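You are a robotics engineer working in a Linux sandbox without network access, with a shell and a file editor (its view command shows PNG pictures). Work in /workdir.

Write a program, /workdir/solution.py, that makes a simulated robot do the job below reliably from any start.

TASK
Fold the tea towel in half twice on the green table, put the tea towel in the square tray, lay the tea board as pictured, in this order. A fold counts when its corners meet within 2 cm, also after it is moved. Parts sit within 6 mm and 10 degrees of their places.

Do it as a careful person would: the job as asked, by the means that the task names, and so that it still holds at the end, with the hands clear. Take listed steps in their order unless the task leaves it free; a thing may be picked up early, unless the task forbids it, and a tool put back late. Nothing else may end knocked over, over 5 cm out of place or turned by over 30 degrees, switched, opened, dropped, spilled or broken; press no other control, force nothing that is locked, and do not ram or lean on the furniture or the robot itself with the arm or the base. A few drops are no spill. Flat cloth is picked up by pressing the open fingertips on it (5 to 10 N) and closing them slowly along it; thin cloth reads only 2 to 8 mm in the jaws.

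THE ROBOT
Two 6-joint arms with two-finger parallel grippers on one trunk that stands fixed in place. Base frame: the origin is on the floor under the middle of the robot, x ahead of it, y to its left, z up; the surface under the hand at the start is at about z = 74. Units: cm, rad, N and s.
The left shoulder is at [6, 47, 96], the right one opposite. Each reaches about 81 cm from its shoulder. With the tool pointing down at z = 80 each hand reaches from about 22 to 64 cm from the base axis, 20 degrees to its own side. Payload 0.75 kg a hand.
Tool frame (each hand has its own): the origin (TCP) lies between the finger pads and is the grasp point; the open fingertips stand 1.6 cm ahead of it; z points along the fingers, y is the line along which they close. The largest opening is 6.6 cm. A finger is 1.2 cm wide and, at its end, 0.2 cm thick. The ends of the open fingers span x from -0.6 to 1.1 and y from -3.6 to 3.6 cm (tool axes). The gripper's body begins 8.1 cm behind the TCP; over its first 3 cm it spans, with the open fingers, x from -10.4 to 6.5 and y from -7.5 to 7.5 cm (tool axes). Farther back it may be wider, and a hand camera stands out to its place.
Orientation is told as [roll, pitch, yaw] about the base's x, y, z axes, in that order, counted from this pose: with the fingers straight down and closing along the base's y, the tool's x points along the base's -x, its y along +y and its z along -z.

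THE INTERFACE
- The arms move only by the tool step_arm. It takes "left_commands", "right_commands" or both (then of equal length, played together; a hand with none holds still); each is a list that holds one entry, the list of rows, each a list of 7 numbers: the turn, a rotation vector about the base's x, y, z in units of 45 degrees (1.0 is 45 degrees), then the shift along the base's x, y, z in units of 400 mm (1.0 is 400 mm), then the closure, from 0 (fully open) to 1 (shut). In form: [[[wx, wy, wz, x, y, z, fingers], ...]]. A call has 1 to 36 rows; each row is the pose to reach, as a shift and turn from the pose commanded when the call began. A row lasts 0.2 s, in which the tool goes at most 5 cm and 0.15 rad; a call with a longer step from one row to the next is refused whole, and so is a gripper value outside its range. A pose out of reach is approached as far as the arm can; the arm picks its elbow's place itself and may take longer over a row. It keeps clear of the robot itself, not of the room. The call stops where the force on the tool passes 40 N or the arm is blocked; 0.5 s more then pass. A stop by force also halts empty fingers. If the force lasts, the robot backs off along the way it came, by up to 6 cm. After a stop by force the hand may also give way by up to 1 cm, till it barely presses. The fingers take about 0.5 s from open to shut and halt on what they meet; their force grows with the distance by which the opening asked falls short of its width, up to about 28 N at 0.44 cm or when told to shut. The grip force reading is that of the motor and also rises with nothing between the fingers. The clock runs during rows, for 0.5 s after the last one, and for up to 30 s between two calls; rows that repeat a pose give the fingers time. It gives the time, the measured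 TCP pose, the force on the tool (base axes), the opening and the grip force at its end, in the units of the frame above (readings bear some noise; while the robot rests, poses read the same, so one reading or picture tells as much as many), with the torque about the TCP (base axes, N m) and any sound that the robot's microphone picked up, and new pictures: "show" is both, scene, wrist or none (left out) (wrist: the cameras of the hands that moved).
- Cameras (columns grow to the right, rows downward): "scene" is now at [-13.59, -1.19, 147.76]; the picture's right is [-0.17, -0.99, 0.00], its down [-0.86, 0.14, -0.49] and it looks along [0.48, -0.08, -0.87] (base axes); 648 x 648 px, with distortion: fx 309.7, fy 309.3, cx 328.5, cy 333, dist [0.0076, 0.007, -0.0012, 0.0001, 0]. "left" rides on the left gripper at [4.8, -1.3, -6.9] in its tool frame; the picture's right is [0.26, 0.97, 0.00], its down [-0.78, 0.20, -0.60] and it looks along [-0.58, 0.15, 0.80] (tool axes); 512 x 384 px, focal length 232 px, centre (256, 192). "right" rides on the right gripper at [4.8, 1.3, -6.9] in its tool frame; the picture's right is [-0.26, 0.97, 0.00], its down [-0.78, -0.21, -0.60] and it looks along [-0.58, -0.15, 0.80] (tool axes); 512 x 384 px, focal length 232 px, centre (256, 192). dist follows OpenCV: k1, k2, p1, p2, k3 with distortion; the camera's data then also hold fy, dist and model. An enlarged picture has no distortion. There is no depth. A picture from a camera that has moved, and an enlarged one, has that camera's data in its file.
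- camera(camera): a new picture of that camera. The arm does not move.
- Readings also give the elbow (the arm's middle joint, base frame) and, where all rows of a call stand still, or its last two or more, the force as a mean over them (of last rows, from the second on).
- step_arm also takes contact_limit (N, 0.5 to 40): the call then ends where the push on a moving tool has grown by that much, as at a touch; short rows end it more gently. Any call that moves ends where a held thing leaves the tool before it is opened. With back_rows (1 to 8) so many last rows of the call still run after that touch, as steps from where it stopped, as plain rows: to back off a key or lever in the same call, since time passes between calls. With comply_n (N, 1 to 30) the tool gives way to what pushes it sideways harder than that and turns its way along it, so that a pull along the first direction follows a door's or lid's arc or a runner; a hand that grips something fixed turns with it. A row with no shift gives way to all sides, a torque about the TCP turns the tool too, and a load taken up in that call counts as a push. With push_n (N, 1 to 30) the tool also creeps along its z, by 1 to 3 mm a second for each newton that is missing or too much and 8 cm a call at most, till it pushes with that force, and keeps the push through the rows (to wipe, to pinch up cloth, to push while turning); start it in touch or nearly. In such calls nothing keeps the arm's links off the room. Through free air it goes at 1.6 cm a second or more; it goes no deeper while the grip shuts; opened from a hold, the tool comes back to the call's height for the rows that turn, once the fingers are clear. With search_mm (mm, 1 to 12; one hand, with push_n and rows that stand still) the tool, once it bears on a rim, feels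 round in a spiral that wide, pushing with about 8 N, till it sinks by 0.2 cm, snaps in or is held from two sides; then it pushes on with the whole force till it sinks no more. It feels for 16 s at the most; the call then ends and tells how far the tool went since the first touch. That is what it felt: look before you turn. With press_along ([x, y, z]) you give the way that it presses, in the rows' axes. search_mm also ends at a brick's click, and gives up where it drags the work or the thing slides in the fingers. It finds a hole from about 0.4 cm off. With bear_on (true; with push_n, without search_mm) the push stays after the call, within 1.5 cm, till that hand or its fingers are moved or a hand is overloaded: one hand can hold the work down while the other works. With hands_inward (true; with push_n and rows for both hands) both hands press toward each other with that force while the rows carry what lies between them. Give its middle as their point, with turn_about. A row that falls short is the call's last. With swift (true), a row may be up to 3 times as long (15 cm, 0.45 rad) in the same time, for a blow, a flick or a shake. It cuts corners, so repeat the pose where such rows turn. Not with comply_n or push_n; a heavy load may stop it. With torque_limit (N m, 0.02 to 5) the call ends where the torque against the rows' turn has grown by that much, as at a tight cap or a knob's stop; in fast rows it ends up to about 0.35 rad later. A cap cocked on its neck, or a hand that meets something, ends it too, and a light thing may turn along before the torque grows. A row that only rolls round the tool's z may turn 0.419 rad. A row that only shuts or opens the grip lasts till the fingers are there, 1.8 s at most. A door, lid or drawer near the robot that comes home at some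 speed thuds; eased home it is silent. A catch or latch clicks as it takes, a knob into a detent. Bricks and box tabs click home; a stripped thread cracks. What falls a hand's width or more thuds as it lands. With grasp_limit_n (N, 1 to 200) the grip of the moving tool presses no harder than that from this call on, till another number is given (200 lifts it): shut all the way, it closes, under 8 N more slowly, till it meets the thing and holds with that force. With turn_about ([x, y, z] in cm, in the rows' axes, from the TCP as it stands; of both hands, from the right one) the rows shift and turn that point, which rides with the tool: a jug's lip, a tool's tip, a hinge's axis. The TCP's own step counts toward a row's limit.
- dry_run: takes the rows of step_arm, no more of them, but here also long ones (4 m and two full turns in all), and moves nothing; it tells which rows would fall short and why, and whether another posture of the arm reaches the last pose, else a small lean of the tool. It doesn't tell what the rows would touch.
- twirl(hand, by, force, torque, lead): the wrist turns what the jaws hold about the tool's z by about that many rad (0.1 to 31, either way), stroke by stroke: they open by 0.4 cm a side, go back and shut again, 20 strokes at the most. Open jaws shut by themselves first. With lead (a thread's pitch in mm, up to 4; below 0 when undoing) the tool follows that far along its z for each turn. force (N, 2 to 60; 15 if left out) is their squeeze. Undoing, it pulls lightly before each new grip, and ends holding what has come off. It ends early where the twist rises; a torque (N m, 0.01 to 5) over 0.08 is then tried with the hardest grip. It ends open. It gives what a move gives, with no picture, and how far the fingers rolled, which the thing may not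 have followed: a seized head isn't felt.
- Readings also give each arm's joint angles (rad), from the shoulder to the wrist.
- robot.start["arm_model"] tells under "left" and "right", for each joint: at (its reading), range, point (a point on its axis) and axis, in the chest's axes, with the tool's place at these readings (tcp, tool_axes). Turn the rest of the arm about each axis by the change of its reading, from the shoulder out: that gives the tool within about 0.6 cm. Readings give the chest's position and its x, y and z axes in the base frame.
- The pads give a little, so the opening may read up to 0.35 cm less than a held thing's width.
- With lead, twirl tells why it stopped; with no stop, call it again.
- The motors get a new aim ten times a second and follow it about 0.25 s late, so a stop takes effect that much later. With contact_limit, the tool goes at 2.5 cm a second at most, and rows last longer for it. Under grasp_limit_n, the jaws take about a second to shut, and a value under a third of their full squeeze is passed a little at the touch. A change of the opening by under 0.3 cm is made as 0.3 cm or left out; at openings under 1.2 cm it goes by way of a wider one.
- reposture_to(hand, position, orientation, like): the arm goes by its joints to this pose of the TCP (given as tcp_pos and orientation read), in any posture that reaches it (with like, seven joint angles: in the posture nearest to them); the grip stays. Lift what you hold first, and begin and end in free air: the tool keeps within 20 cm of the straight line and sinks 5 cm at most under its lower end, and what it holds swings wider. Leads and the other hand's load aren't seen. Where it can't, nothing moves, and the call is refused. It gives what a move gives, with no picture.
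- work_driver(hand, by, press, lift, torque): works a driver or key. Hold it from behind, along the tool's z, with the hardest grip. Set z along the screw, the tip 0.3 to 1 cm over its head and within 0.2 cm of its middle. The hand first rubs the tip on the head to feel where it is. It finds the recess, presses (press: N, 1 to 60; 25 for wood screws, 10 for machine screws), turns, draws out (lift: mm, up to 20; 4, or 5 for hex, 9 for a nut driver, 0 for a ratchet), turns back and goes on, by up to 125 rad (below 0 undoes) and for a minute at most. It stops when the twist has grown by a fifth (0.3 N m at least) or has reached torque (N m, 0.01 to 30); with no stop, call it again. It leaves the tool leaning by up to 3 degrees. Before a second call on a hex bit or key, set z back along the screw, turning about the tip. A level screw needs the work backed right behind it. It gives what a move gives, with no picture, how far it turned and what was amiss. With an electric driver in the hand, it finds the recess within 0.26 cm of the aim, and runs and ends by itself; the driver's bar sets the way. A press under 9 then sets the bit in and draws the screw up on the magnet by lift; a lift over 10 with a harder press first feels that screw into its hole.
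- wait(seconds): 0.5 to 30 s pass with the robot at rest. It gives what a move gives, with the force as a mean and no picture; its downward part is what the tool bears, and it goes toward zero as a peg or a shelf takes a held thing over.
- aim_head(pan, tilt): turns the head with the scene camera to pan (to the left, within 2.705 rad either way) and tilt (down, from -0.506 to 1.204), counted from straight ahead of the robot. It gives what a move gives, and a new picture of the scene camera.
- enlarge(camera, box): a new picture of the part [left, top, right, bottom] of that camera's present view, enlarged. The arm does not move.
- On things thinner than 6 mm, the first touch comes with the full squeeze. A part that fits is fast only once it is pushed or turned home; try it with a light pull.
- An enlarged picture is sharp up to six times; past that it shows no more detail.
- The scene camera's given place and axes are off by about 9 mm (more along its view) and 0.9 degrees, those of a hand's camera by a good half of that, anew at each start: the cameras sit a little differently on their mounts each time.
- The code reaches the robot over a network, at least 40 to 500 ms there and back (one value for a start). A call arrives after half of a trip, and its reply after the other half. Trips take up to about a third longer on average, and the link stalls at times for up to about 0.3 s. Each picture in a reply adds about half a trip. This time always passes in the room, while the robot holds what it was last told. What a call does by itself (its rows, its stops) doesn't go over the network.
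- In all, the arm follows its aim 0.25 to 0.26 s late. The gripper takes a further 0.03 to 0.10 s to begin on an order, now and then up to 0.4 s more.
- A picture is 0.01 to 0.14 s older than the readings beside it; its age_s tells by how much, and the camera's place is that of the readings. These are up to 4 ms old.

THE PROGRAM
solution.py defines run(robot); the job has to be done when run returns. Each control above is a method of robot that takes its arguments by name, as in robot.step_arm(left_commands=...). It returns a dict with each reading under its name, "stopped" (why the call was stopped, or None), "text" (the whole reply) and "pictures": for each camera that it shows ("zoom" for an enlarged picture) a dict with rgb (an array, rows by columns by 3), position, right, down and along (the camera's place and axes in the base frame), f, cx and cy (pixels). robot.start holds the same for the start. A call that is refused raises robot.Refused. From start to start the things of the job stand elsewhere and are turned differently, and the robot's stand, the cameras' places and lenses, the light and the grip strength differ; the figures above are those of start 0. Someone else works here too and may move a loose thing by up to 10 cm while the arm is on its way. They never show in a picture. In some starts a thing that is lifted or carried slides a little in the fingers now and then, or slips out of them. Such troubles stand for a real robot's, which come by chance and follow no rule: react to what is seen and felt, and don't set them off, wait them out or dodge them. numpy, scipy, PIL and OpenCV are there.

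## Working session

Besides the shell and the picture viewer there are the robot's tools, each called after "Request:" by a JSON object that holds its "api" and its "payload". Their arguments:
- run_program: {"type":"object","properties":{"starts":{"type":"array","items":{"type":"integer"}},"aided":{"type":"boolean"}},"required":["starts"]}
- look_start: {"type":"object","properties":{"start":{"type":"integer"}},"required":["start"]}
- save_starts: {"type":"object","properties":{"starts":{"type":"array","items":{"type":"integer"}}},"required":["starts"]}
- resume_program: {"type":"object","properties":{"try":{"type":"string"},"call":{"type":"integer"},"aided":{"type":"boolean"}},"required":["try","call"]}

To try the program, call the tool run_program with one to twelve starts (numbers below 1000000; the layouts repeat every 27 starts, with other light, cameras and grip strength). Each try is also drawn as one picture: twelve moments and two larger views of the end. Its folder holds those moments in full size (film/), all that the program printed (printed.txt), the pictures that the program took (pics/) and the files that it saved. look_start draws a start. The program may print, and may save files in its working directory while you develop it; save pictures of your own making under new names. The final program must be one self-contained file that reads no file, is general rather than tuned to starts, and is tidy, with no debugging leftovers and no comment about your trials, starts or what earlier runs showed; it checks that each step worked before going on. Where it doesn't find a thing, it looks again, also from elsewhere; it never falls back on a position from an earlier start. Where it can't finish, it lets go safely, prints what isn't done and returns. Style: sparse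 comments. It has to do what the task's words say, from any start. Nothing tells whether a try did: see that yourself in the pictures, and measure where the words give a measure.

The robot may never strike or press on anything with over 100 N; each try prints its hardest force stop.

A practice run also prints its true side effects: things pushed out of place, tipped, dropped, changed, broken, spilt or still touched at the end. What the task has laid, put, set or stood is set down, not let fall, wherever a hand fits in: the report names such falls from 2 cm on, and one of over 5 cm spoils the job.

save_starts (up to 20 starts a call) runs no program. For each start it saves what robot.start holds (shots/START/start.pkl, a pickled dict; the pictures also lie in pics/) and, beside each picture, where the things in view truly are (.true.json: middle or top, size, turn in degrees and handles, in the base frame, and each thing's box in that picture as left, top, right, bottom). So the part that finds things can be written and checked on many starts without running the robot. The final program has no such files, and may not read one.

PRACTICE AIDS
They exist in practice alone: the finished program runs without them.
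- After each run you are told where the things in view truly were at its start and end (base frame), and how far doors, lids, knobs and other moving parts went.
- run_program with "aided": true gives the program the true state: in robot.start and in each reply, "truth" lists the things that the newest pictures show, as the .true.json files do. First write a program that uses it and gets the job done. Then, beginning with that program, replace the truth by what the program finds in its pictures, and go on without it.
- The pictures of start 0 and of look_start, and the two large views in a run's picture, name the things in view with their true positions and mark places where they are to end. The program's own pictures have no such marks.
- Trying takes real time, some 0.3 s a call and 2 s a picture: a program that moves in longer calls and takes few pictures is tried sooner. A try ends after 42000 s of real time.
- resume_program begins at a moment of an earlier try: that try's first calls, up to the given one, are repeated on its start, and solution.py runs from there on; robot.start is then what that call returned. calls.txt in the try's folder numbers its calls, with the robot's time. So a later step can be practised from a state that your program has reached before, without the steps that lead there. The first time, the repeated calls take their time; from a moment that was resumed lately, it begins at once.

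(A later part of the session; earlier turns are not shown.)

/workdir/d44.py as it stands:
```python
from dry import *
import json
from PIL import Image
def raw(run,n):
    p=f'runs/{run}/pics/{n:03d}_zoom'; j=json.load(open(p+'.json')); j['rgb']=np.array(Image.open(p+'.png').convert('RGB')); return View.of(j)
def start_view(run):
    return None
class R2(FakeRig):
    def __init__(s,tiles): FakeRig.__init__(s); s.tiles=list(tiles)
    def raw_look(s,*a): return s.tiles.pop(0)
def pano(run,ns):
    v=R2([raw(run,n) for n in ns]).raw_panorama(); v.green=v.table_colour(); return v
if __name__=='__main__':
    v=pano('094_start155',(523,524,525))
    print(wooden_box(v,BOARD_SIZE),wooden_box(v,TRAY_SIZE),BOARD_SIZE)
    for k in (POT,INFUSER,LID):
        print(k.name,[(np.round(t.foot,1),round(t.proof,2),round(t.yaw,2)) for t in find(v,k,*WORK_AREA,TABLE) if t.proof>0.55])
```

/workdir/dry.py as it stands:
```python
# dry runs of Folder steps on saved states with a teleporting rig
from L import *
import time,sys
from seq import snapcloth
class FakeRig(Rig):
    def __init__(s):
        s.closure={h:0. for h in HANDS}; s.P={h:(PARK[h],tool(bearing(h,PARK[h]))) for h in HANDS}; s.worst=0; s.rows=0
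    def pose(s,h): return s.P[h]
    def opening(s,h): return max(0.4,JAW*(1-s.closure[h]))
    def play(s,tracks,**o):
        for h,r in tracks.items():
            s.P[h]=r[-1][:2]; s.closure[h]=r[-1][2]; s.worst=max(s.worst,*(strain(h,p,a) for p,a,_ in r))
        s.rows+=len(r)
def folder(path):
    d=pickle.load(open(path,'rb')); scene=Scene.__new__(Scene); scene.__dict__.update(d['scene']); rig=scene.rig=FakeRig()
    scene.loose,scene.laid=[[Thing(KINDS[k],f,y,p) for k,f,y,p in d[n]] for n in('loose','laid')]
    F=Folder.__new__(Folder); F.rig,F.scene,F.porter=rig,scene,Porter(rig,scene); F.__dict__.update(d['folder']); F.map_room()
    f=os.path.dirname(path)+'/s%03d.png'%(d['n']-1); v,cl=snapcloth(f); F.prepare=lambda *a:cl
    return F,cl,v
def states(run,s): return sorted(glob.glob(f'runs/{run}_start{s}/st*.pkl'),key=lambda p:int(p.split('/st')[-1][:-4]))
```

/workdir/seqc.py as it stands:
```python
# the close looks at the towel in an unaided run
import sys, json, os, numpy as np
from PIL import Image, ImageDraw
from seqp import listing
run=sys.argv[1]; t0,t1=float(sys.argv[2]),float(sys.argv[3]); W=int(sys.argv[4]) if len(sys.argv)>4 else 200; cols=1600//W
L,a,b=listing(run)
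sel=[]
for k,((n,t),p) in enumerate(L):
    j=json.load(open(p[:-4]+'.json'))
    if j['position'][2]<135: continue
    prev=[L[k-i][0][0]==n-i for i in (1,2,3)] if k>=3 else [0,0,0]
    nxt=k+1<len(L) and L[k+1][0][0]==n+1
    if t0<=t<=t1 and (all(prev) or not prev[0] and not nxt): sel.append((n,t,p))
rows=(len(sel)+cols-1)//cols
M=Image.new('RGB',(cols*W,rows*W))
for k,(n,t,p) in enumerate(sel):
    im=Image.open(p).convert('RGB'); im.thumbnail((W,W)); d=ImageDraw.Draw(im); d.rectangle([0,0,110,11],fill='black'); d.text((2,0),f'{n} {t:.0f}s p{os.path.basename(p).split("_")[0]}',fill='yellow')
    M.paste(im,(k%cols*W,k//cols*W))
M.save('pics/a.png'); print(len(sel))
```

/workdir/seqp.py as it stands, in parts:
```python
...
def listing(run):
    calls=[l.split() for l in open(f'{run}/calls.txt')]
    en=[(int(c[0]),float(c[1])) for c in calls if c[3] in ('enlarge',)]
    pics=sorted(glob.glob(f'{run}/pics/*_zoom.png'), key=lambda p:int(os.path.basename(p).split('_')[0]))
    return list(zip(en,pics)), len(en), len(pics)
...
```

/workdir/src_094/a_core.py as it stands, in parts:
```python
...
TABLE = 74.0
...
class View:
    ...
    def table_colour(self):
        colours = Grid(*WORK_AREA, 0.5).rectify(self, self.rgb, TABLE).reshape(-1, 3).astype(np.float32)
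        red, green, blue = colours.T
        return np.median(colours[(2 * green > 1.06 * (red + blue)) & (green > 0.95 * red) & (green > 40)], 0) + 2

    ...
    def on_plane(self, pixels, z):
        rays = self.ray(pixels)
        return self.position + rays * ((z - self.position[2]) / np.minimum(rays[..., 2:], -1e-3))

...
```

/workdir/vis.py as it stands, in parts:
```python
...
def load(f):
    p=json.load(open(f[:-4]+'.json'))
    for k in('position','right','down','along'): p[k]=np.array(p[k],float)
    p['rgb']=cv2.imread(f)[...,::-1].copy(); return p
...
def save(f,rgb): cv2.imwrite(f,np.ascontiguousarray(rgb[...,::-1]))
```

View /workdir/pics/a.png

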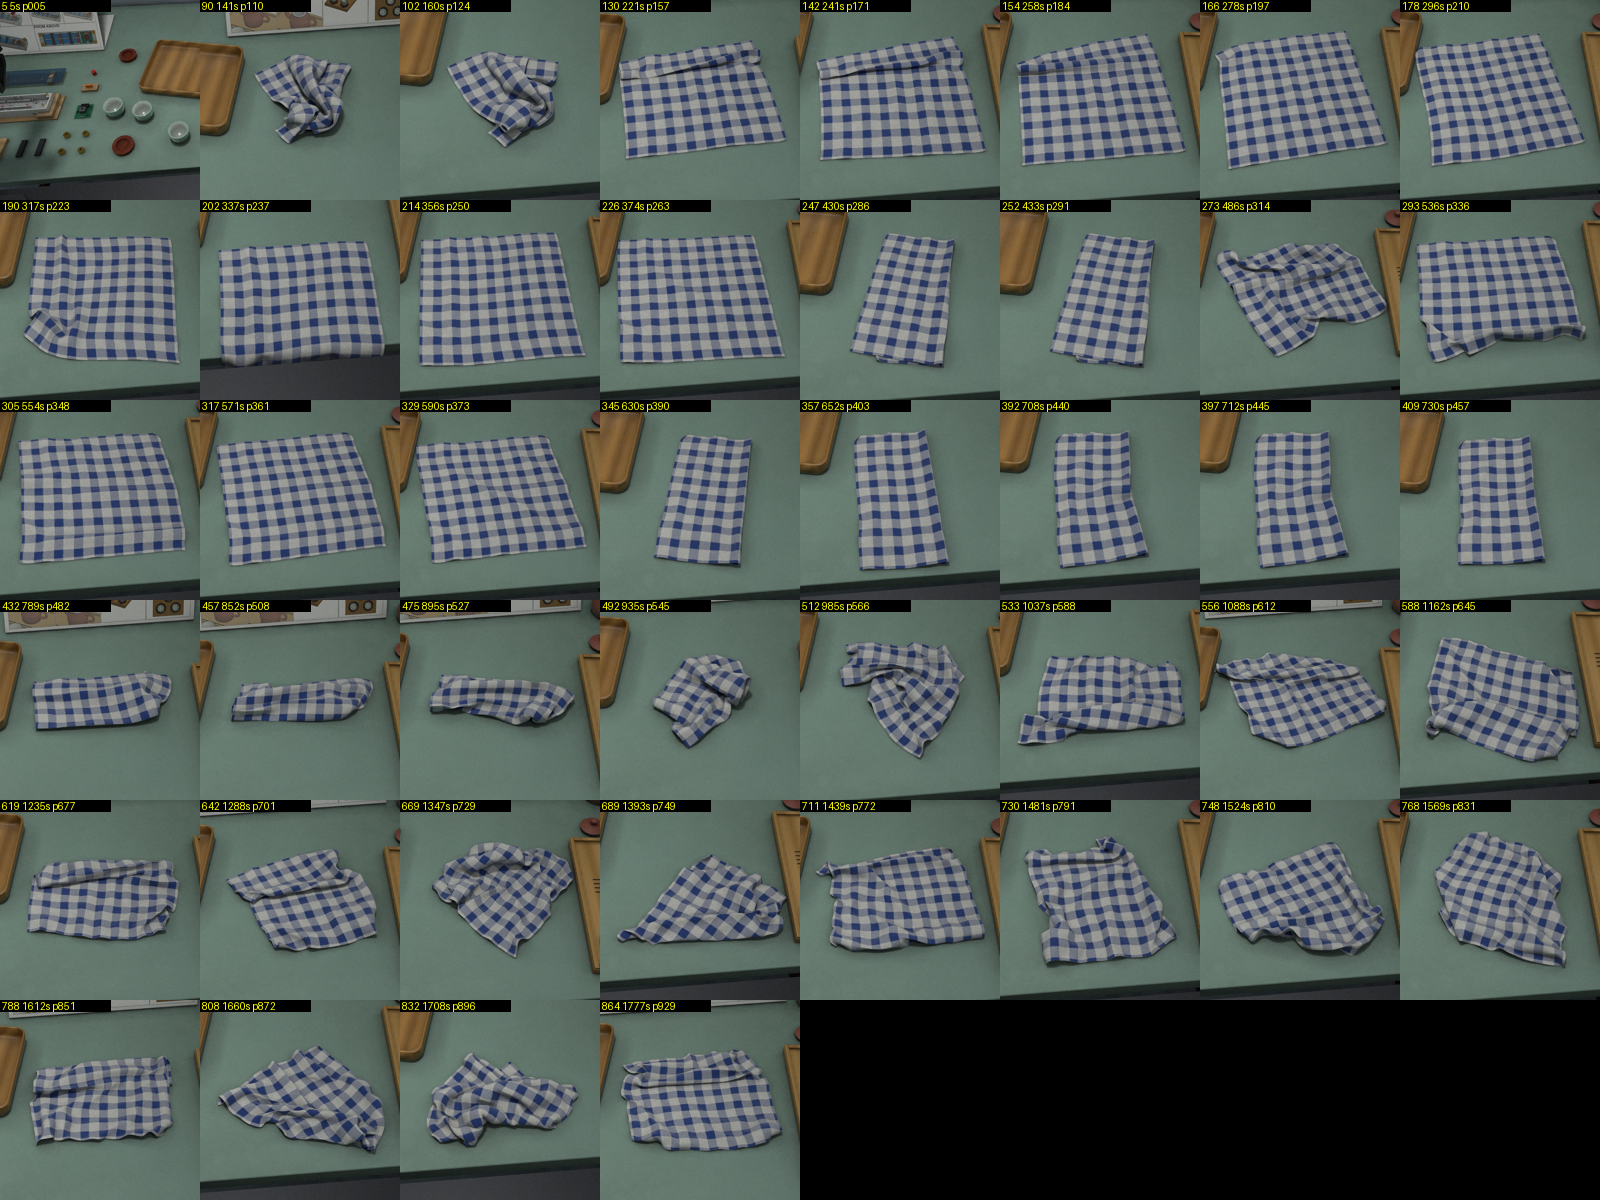

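```bash
cd /workdir && cat src/g_cloth.py; python seqc.py runs/094_start152 0 1500 200; cp pics/a.png pics/b.png; python seqc.py runs/094_start151 0 700 260
```

```text
# ---------------------------------------------------------------- seeing the towel

TOWEL = 28.5
CHECK = 3.45
PACE = 0.25


def printed(u, v):
    """How dark the checks are at places on the towel, counted from its white corner."""
    first, second = (np.clip(0.5 + (0.775 - np.abs((w + 0.45) % CHECK - CHECK / 2)) / 0.2, 0, 1) for w in (u, v))
    return first + second + 1.2 * first * second


def standardised(samples):
    return unit(samples - samples.mean(-1, keepdims=True))


def patch(along, across, step=0.2):
    return Grid((along[0], across[0]), (along[1] + 0.01, across[1] + 0.01), step).xy.reshape(-1, 2)


def crossing(first, second):
    """Where two lines meet, each given as a point and a normal."""
    return np.linalg.solve([first[1], second[1]], [first[0] @ first[1], second[0] @ second[1]])


class Cloth:
    """The towel seen from above: its outline, counter-clockwise, and where that is hem and corner."""

    def __init__(self, view, centre, floor, others, ground):
        self.grid = grid = Grid(centre[:2] - 30, centre[:2] + 30, 0.1)
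        red, light, blue = np.moveaxis(grid.rectify(view, view.levels, floor + 0.1), -1, 0)
        self.ink = blue - red - light
        self.mask = towel_patch(view, grid, others, ground[MAP.index(grid.xy)], floor + 0.1)
        if not self.mask.any():
            raise Trouble("the towel is not in sight")
        contours = cv2.findContours(np.uint8(self.mask.T), cv2.RETR_EXTERNAL, cv2.CHAIN_APPROX_NONE)[0]
        points = grid.low + grid.step * max(contours, key=len)[::-1, 0]
        points = ndimage.gaussian_filter1d(points, 1.5, axis=0, mode="wrap")
        way = np.cumsum(norm(points - np.roll(points, 1, 0)))
        self.outline = np.stack([np.interp(np.arange(way[0], way[-1], PACE), way, v) for v in points.T], 1)
        self.tangents = unit(ndimage.gaussian_filter1d(self.outline, 1 / PACE, axis=0, order=1, mode="wrap"))
        self.middle, self.area = grid.xy[self.mask].mean(0), self.mask.sum() * grid.step ** 2

    def likeness(self, origins, directions, points, patterns):
        """How well patches laid at origins along directions match each pattern, at best over small turns and shifts."""
        best = -1.0
        for angle in (-0.14, -0.07, 0.0, 0.07, 0.14):
            along = heading(angle_of(directions) + angle)[:, None]
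            for shift in (-0.15, 0.0, 0.15):
                xy = origins[:, None] + points[:, :1] * along + (points[:, 1:] + shift) * left_of(along)
                seen = sample(self.ink, (xy - self.grid.low)[..., ::-1] / self.grid.step)
                best = np.maximum(best, standardised(seen) @ standardised(patterns).T)
        return best

    @cached_property
    def hems(self):
        """For each point of the outline, its likeness to the towel's white hem and to its blue one."""
        points = patch((-1.9, 1.9), (0.15, 2.95))
        u, v = points.T
        patterns = [printed(u + phase, depth) for depth in (v, TOWEL - v) for phase in np.arange(16) * CHECK / 16]
        return self.likeness(self.outline, self.tangents, points, np.array(patterns)).reshape(-1, 2, 16).max(-1)

    @cached_property
    def tips(self):
        """The outline's sharp points as (index, turn of the outline there, likeness to a corner of the towel)."""
        arm = int(2.2 / PACE)
        onward, back = (unit(np.roll(self.outline, -k, 0) - self.outline) for k in (arm, -arm))
        bend = wrap(angle_of(onward) - angle_of(-back))
        index = np.flatnonzero((bend > 0.7) & (bend == ndimage.maximum_filter1d(bend, 2 * arm + 1, mode="wrap")))
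        points = patch((0.15, 3.0), (0.15, 3.0))
        u, v = points.T
        patterns = np.array([printed(a, b) for a in (u, TOWEL - u) for b in (v, TOWEL - v)])
        along = heading(angle_of(onward + back)[index] - np.pi / 4)
        match = np.max([self.likeness(self.outline[index] + shift * along, along, points, patterns)
                        for shift in (-0.3, -0.15, 0.0)], (0, 2))
        return list(zip(index, bend[index], match))

    def pairs(self, crosswise=0.0):
        """Pairs of outline points to lift the towel by, the best first: (worth, first, second, known to be taut).

        Points on a hem are better than points on a fold, and best if they lie on the same hem.
        Pairs that lie one ahead of the other are worth so much more as crosswise says.
        """
        count, likeness, kind = len(self.outline), self.hems.max(1), self.hems.argmax(1)
        corners, tips = (np.array([index for index, _, match in self.tips if match > least], int) for least in (0.9, 0.72))
        cramped = 4 - np.min(cdist(self.outline, self.outline[tips]), 1, initial=4)
        first, second = np.mgrid[:count:2, :count:2].reshape(2, -1)
        chord, steps = self.outline[second] - self.outline[first], (second - first) % count
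        length, hem = norm(chord), np.clip((likeness - 0.72) / 0.18, 0, 1)
        askew = sum(np.abs(wrap(angle_of(self.tangents[index]) - angle_of(chord))) for index in (first, second))
        hemmed = np.cumsum(np.tile(likeness > 0.85, 2)) * PACE
        hemmed = hemmed[first + steps] - hemmed[first]
        same = ((kind[first] == kind[second]) & (steps * PACE < 27)
                & np.all((corners - first[:, None]) % count > steps[:, None], 1))
        straight = np.clip(1.2 - askew, 0, 1)
        alone = 5 * hem - 1.2 * cramped
        worth = (0.5 * np.minimum(length, 41 - length) + alone[first] + alone[second]
                 + same * hem[first] * hem[second] * (3 + straight * (5 + 0.3 * np.minimum(hemmed, 20))))
        for start, end in zip(corners, np.roll(corners, -1)):
            whole = (end - start) % count
            if norm(self.outline[end] - self.outline[start]) > max(TOWEL - 3.5, whole * PACE - 3.5):
                worth += 6 * ((first - start) % count + steps < whole)
        worth += crosswise * unit(chord)[:, 0] ** 2
        worth[(length < 8) | (length > 26) | (2 * steps > count)] = -np.inf
        taut = same & (straight == 1) & (hemmed > length - 2)
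        while worth.max(initial=-np.inf) > -np.inf:
            best = np.argmax(worth)
            yield worth[best], first[best], second[best], taut[best]
            worth[np.abs(first - first[best]) + np.abs(second - second[best]) < 2.5 / PACE] = -np.inf

    def side(self, outward, low=-0.35, high=0.35):
        """A line along part of the side that faces a direction, as a point and its outward normal."""
        ahead, aside = self.outline @ outward, self.outline @ left_of(outward)
        share = (aside - aside.min()) / np.ptp(aside) - 0.5
        facing = (share > low) & (share < high) & (self.tangents @ left_of(outward) > 0.7)
        points = self.outline[facing & (ahead > np.max(ahead[facing], initial=-np.inf) - 3)]
        if len(points) < 6:
            raise Trouble("the towel has no straight side")
        dx, dy, x, y = cv2.fitLine(np.float32(points), cv2.DIST_L1, 0, 0.01, 0.01)[:, 0].astype(float)
        normal = np.array([dy, -dx])
        return np.array([x, y]), normal * np.sign(normal @ outward)

    @cached_property
    def corners(self):
        """Where the four sides meet: near left, near right, far right, far left."""
        yaw = wrap(4 * enclosing_box(self.outline)[0][2]) / 4
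        sides = [self.side(heading(yaw + quarter * np.pi / 2)) for quarter in (1, 2, 3, 0)]
        return np.array([crossing(sides[k], sides[(k + 1) % 4]) for k in range(4)])

    def end(self, sense):
        """The left and the right corner of the near (-1) or the far (1) end, from the sides right next to them."""
        ahead = heading(wrap(4 * enclosing_box(self.outline)[0][2]) / 4)
        hem = self.side(sense * ahead, -0.42, 0.42)
        return [crossing(hem, self.side(side * left_of(ahead), *sorted(-side * sense * np.array([0.12, 0.45]))))
                for side in (1, -1)]

    @cached_property
    def ends(self):
        """For each of the corners, the tip of the outline near it that is most like a corner of the towel."""
        index, _, match = map(np.array, zip(*self.tips))
        return self.outline[index[np.argmax(match - 0.08 * cdist(self.corners, self.outline[index]), 1)]]

    @property
    def is_open(self):
        """Whether it lies spread out but for some pleats."""
        return self.area > 0.76 * TOWEL ** 2 and norm(self.ends - np.roll(self.ends, 1, 0)).min() > TOWEL - 9

    @cached_property
    def ears(self):
        """The corners that are turned over."""
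        if not self.is_open:
            return []
        whole = [index for index, bend, match in self.tips if match > 0.88 and bend > 0.95]
        lack = cdist(self.corners, self.outline)
        return [k for k in range(4) if 0.85 < lack[k].min() < 6.5 and not np.any(lack[k, whole] < 3.5)]

    def flaws(self, width, length):
        """How far the sides differ from a rectangle's, how far the outline strays, and the worst lack at a corner."""
        corners = self.corners
        sides = np.roll(corners, -1, 0) - corners
        inside = np.min([(self.outline - corner) @ left_of(unit(side)) for corner, side in zip(corners, sides)], 0)
        lack = [norm(self.outline - corner).min() for corner in corners]
        return norm(sides) - [width, length, width, length], np.abs(inside).max(), max(lack)

    def beyond(self, point, outward, unseen=np.inf):
        """How far the side that runs near a point lies beyond it."""
        ahead, aside = ((self.outline - point) @ np.c_[outward, left_of(outward)]).T
        near = ahead[(np.abs(aside) < 2.5) & (np.abs(ahead) < 3)]
        return np.median(near) if len(near) else unseen

    def evenness(self):
        """How like one even pattern of checks three quarters of the top face are at least."""
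        inside = shrunk(self.mask, 12)
        ink = (self.ink - self.ink[inside].mean()) * inside
        yaw = enclosing_box(self.outline)[0][2]
        pattern = 0.0
        for axis in (yaw, yaw + np.pi / 2):
            waves = np.exp(2j * np.pi / CHECK * self.grid.xy[inside] @ heading(axis + np.arange(-0.2, 0.21, 0.02)).T)
            parts = ink[inside] @ waves
            pattern += np.real(waves * np.conj(parts))[:, np.argmax(np.abs(parts))]
        model = np.zeros(ink.shape)
        model[inside] = pattern
        both, first, second = (self.grid.ring_mean(image, 0, 2.6)[inside] for image in (ink * model, ink ** 2, model ** 2))
        return np.quantile(both / np.sqrt(first * second), 0.25)

    def whiteness(self, outward):
        """Near 1 if the side that faces a direction is the white hem, near -1 if the opposite one is."""
        facing = self.tangents @ left_of(outward)
        white, blue = np.maximum(self.hems - 0.75, 0).T
        return np.tanh(np.sum((white - blue) * np.sign(facing) * (np.abs(facing) > 0.9)) / 3)

    def halfway(self, near, far, inward):
        """The middle of a side: there a white stripe ends, as counted from the white hem."""
        along, shifts = unit(far - near), np.arange(-1.7, 1.71, 0.05)
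        points = (near + far) / 2 + shifts[:, None] * along
        xy = points[:, None] + np.arange(0.6, 4, 0.1)[:, None] * inward
        rise = np.mean(self.grid.read(self.ink, xy + 0.15 * along) - self.grid.read(self.ink, xy - 0.15 * along), 1)
        middle = points[np.argmax((np.abs(rise) + self.whiteness(-along) * rise) * np.exp(-shifts ** 2 / 3))]
        rim = self.outline[np.argmin(norm(self.outline - middle))]
        return middle + ((rim - middle) @ inward) * inward

    def middle_line(self):
        """The middles of the left and the right side, and the direction from the one to the other."""
        near_left, near_right, far_right, far_left = self.corners
        across = unit(near_right + far_right - near_left - far_left)
        return [self.halfway(near_left, far_left, across), self.halfway(near_right, far_right, -across)], across
48
14
```

View /workdir/pics/b.png

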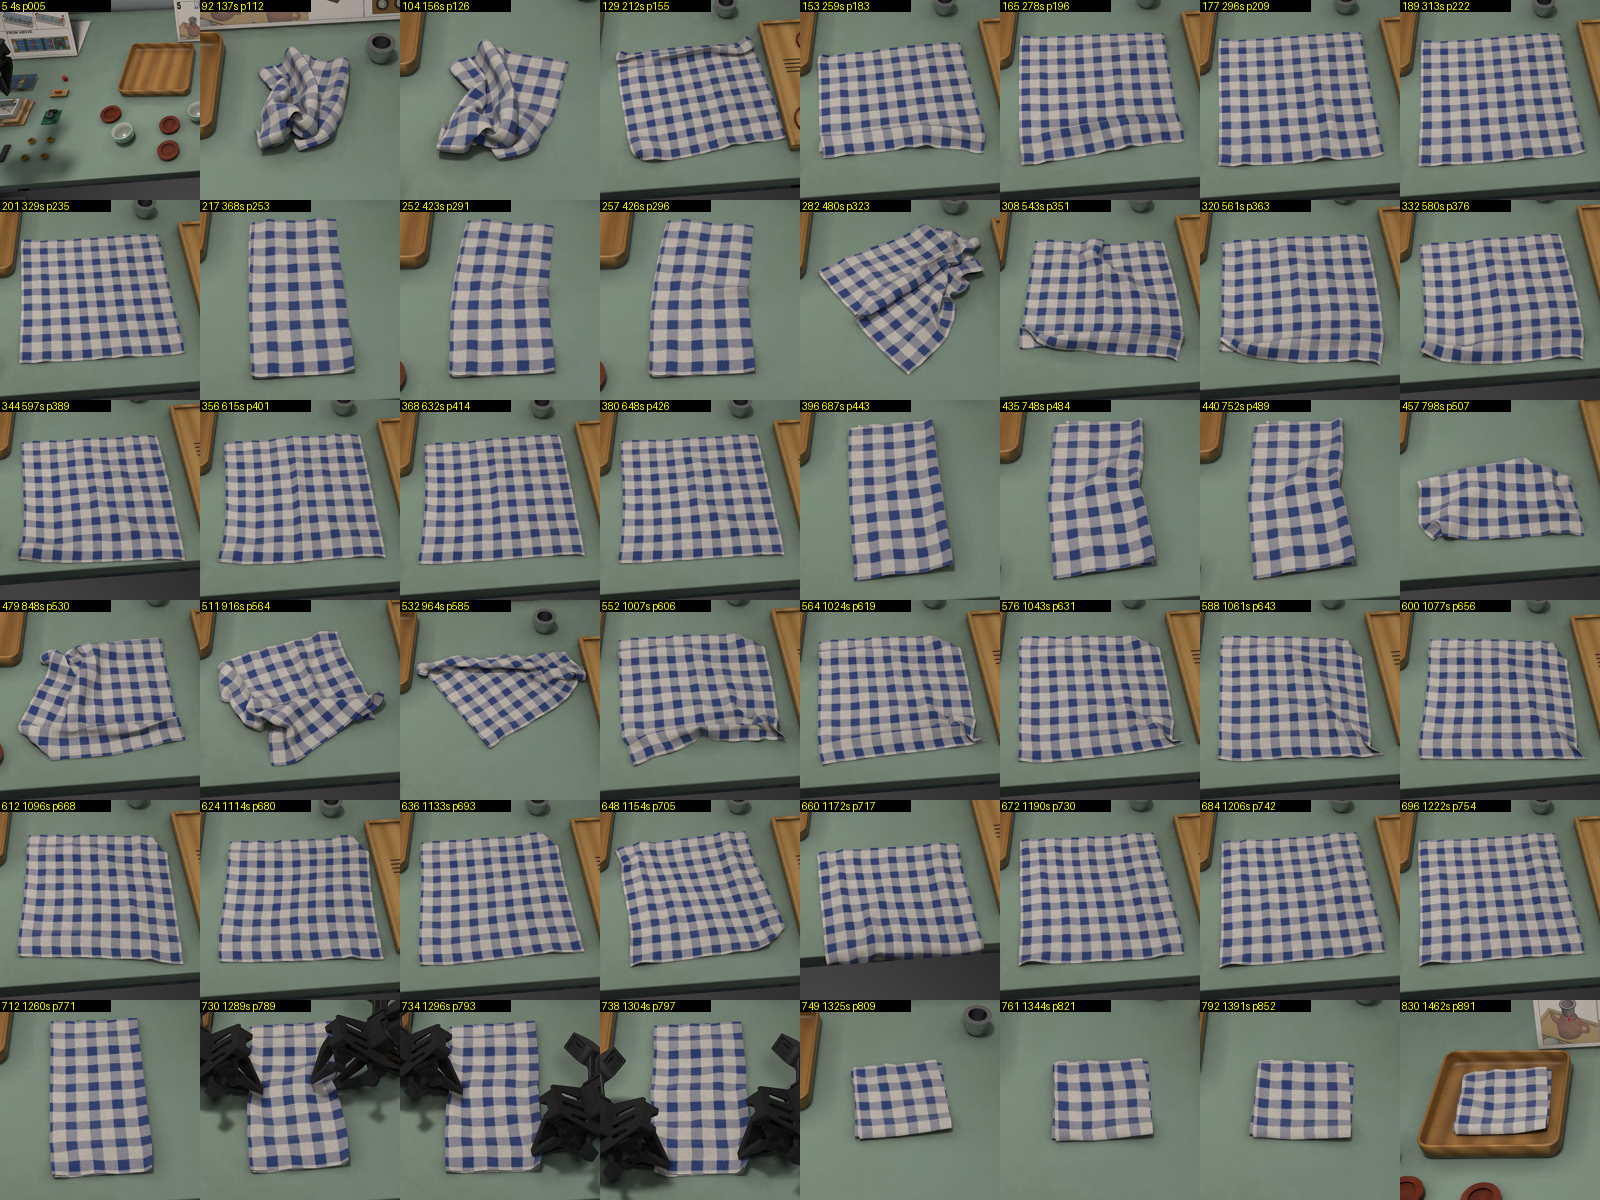

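View /workdir/pics/a.png

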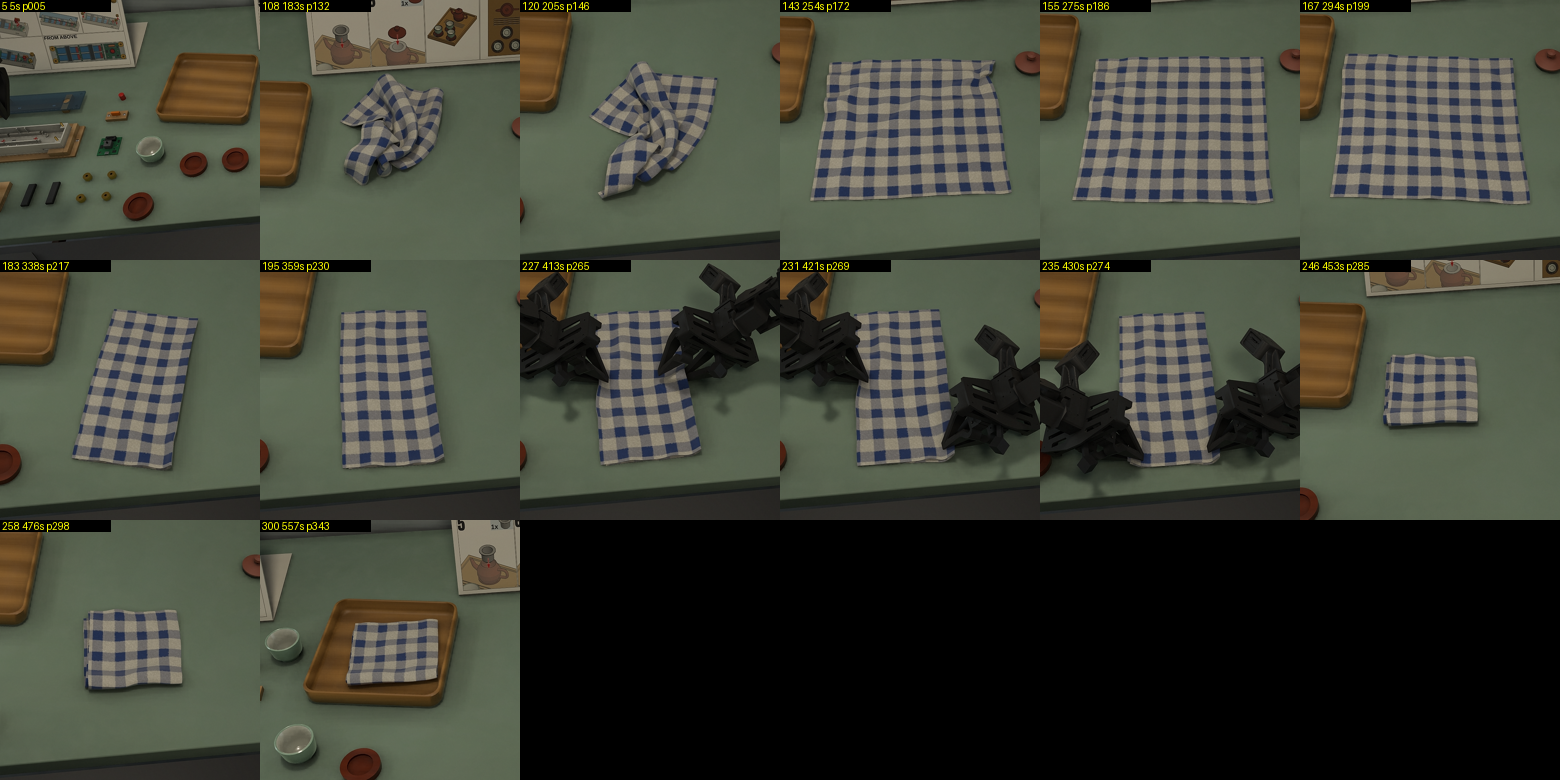

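```bash
cd /workdir && cat > d47.py <<'EOF'
from d44 import *
run=sys.argv[1]; ns=[int(a) for a in sys.argv[2:]]
green=load(f'runs/{run}/pics/000_scene.png').table_colour()
out=[]
for n in ns:
    v=raw(run,n); v.green=green
    c=v.on_plane(np.array(v.rgb.shape[1::-1])/2,TABLE)
    im=top(v,c,half=18,step=.068); im=(255*np.clip(im/np.percentile(im,99.5),0,1)**0.8).astype(np.uint8); cv2.putText(im,str(n),(5,20),0,0.7,(255,255,0),2); out.append(im)
while len(out)%3: out.append(out[0]*0)
save('pics/a.png',np.vstack([np.hstack(out[k:k+3]) for k in range(0,len(out),3)]))
EOF
python d47.py 094_start151 199 217 230 265 269 274 285 298 343; for s in 144 145 146 147 148 149 150 151 152 153 154 155; do python - <<EOF
from seqp import *
L,a,b=listing('runs/094_start$s')
print($s,len(L))
EOF
done >/dev/null; awk '$2>352 && $2<428' runs/094_start152/calls.txt | awk '{printf "%s:%s:%s  ", $1,$2,substr($4,1,4)} END {print ""}';echo; awk '$2>686 && $2<750' runs/094_start152/calls.txt | awk '{printf "%s:%s:%s  ", $1,$2,substr($4,1,4)} END {print ""}'; echo; awk '$2>651 && $2<710' runs/094_start153/calls.txt | awk '{printf "%s:%s:%s  ", $1,$2,substr($4,1,4)} END {print ""}'; echo;  awk '$2>358 && $2<560' runs/094_start151/calls.txt | awk '{printf "%s:%s:%s  ", $1,$2,substr($4,1,4)} END {print ""}'
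```

```text
208:354.4:step  209:358.6:step  210:360.0:step  211:361.2:step  212:365.2:step  213:366.3:step  214:366.3:enla  215:366.5:enla  216:366.6:enla  217:368.1:enla  218:373.1:step  219:374.1:step  220:375.0:step  221:376.6:step  222:377.6:step  223:378.6:step  224:379.6:step  225:381.1:step  226:383.7:step  227:384.9:step  228:387.9:step  229:388.9:step  230:389.9:step  231:391.5:step  232:392.5:step  233:393.4:step  234:394.4:step  235:396.0:step  236:398.0:step  237:399.0:step  238:401.2:step  239:403.4:step  240:405.5:step  241:407.7:step  242:409.9:step  243:412.1:step  244:413.5:step  245:415.3:step  246:416.4:step  247:419.8:step  248:420.8:step  249:420.9:enla  250:421.0:enla  251:421.1:enla  252:422.8:enla  253:424.1:step  254:424.1:enla  255:424.3:enla  256:424.4:enla  257:426.0:enla  

396:686.8:enla  397:691.6:step  398:692.8:step  399:693.8:step  400:695.9:step  401:696.9:step  402:697.9:step  403:698.9:step  404:700.4:step  405:703.8:step  406:705.0:step  407:708.0:step  408:709.0:step  409:710.0:step  410:711.6:step  411:712.5:step  412:713.5:step  413:714.5:step  414:716.1:step  415:717.1:step  416:718.0:step  417:719.0:step  418:720.6:step  419:722.7:step  420:723.7:step  421:725.9:step  422:728.2:step  423:730.4:step  424:732.6:step  425:734.9:step  426:737.1:step  427:739.0:step  428:740.8:step  429:741.8:step  430:745.2:step  431:746.2:step  432:746.3:enla  433:746.4:enla  434:746.5:enla  435:748.4:enla  436:749.7:step  437:749.8:enla  438:749.9:enla  

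357:652.2:enla  358:657.0:step  359:658.2:step  360:659.2:step  361:660.9:step  362:662.8:step  363:664.0:step  364:667.0:step  365:668.1:step  366:669.1:step  367:670.8:step  368:671.8:step  369:672.9:step  370:673.9:step  371:675.5:step  372:676.6:step  373:677.6:step  374:678.7:step  375:680.4:step  376:682.4:step  377:683.5:step  378:685.7:step  379:688.0:step  380:690.2:step  381:692.4:step  382:694.7:step  383:696.9:step  384:698.5:step  385:700.4:step  386:701.4:step  387:705.0:step  388:706.1:step  389:706.2:enla  390:706.5:enla  391:706.7:enla  392:708.4:enla  393:709.8:step  

195:359.4:enla  196:364.4:step  197:365.6:step  198:366.8:step  199:368.6:step  200:369.8:step  201:371.0:step  202:372.1:step  203:373.9:step  204:375.1:step  205:376.3:step  206:377.6:step  207:379.3:step  208:382.1:step  209:383.6:step  210:386.8:step  211:388.1:step  212:389.3:step  213:391.0:step  214:392.2:step  215:393.4:step  216:394.6:step  217:396.3:step  218:397.5:step  219:398.8:step  220:399.9:step  221:401.7:step  222:404.0:step  223:405.2:step  224:407.6:step  225:409.9:step  226:412.3:step  227:412.6:enla  228:414.5:step  229:418.3:step  230:420.7:step  231:421.0:enla  232:422.9:step  233:426.9:step  234:429.4:step  235:429.7:enla  236:437.0:step  237:438.6:step  238:440.2:step  239:442.1:step  240:443.3:step  241:449.1:step  242:450.3:step  243:450.5:enla  244:450.9:enla  245:451.3:enla  246:452.9:enla  247:458.5:step  248:459.7:step  249:461.0:step  250:462.8:step  251:466.0:step  252:467.3:step  253:472.3:step  254:473.5:step  255:473.8:enla  256:474.2:enla  257:474.6:enla  258:476.4:enla  259:482.4:step  260:483.6:step  261:484.9:step  262:486.7:step  263:488.9:step  264:492.6:step  265:493.8:step  266:495.0:step  267:496.8:step  268:497.9:step  269:499.2:step  270:500.3:step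  271:502.1:step  272:503.3:step  273:504.5:step  274:505.7:step  275:507.5:step  276:509.7:step  277:510.9:step  278:512.5:step  279:513.9:step  280:516.3:step  281:520.9:step  282:522.1:step  283:527.0:step  284:531.5:step  285:533.1:step  286:535.0:step  287:536.2:step  288:539.3:step  289:543.0:step  290:544.1:step  291:545.2:step  292:547.0:step  293:548.2:step  294:549.5:step  295:552.9:step  296:554.1:step  297:554.4:enla  298:554.8:enla  299:555.2:enla  300:556.7:enla  301:558.3:step  302:558.5:enla  303:558.9:enla  304:559.3:enla  
```

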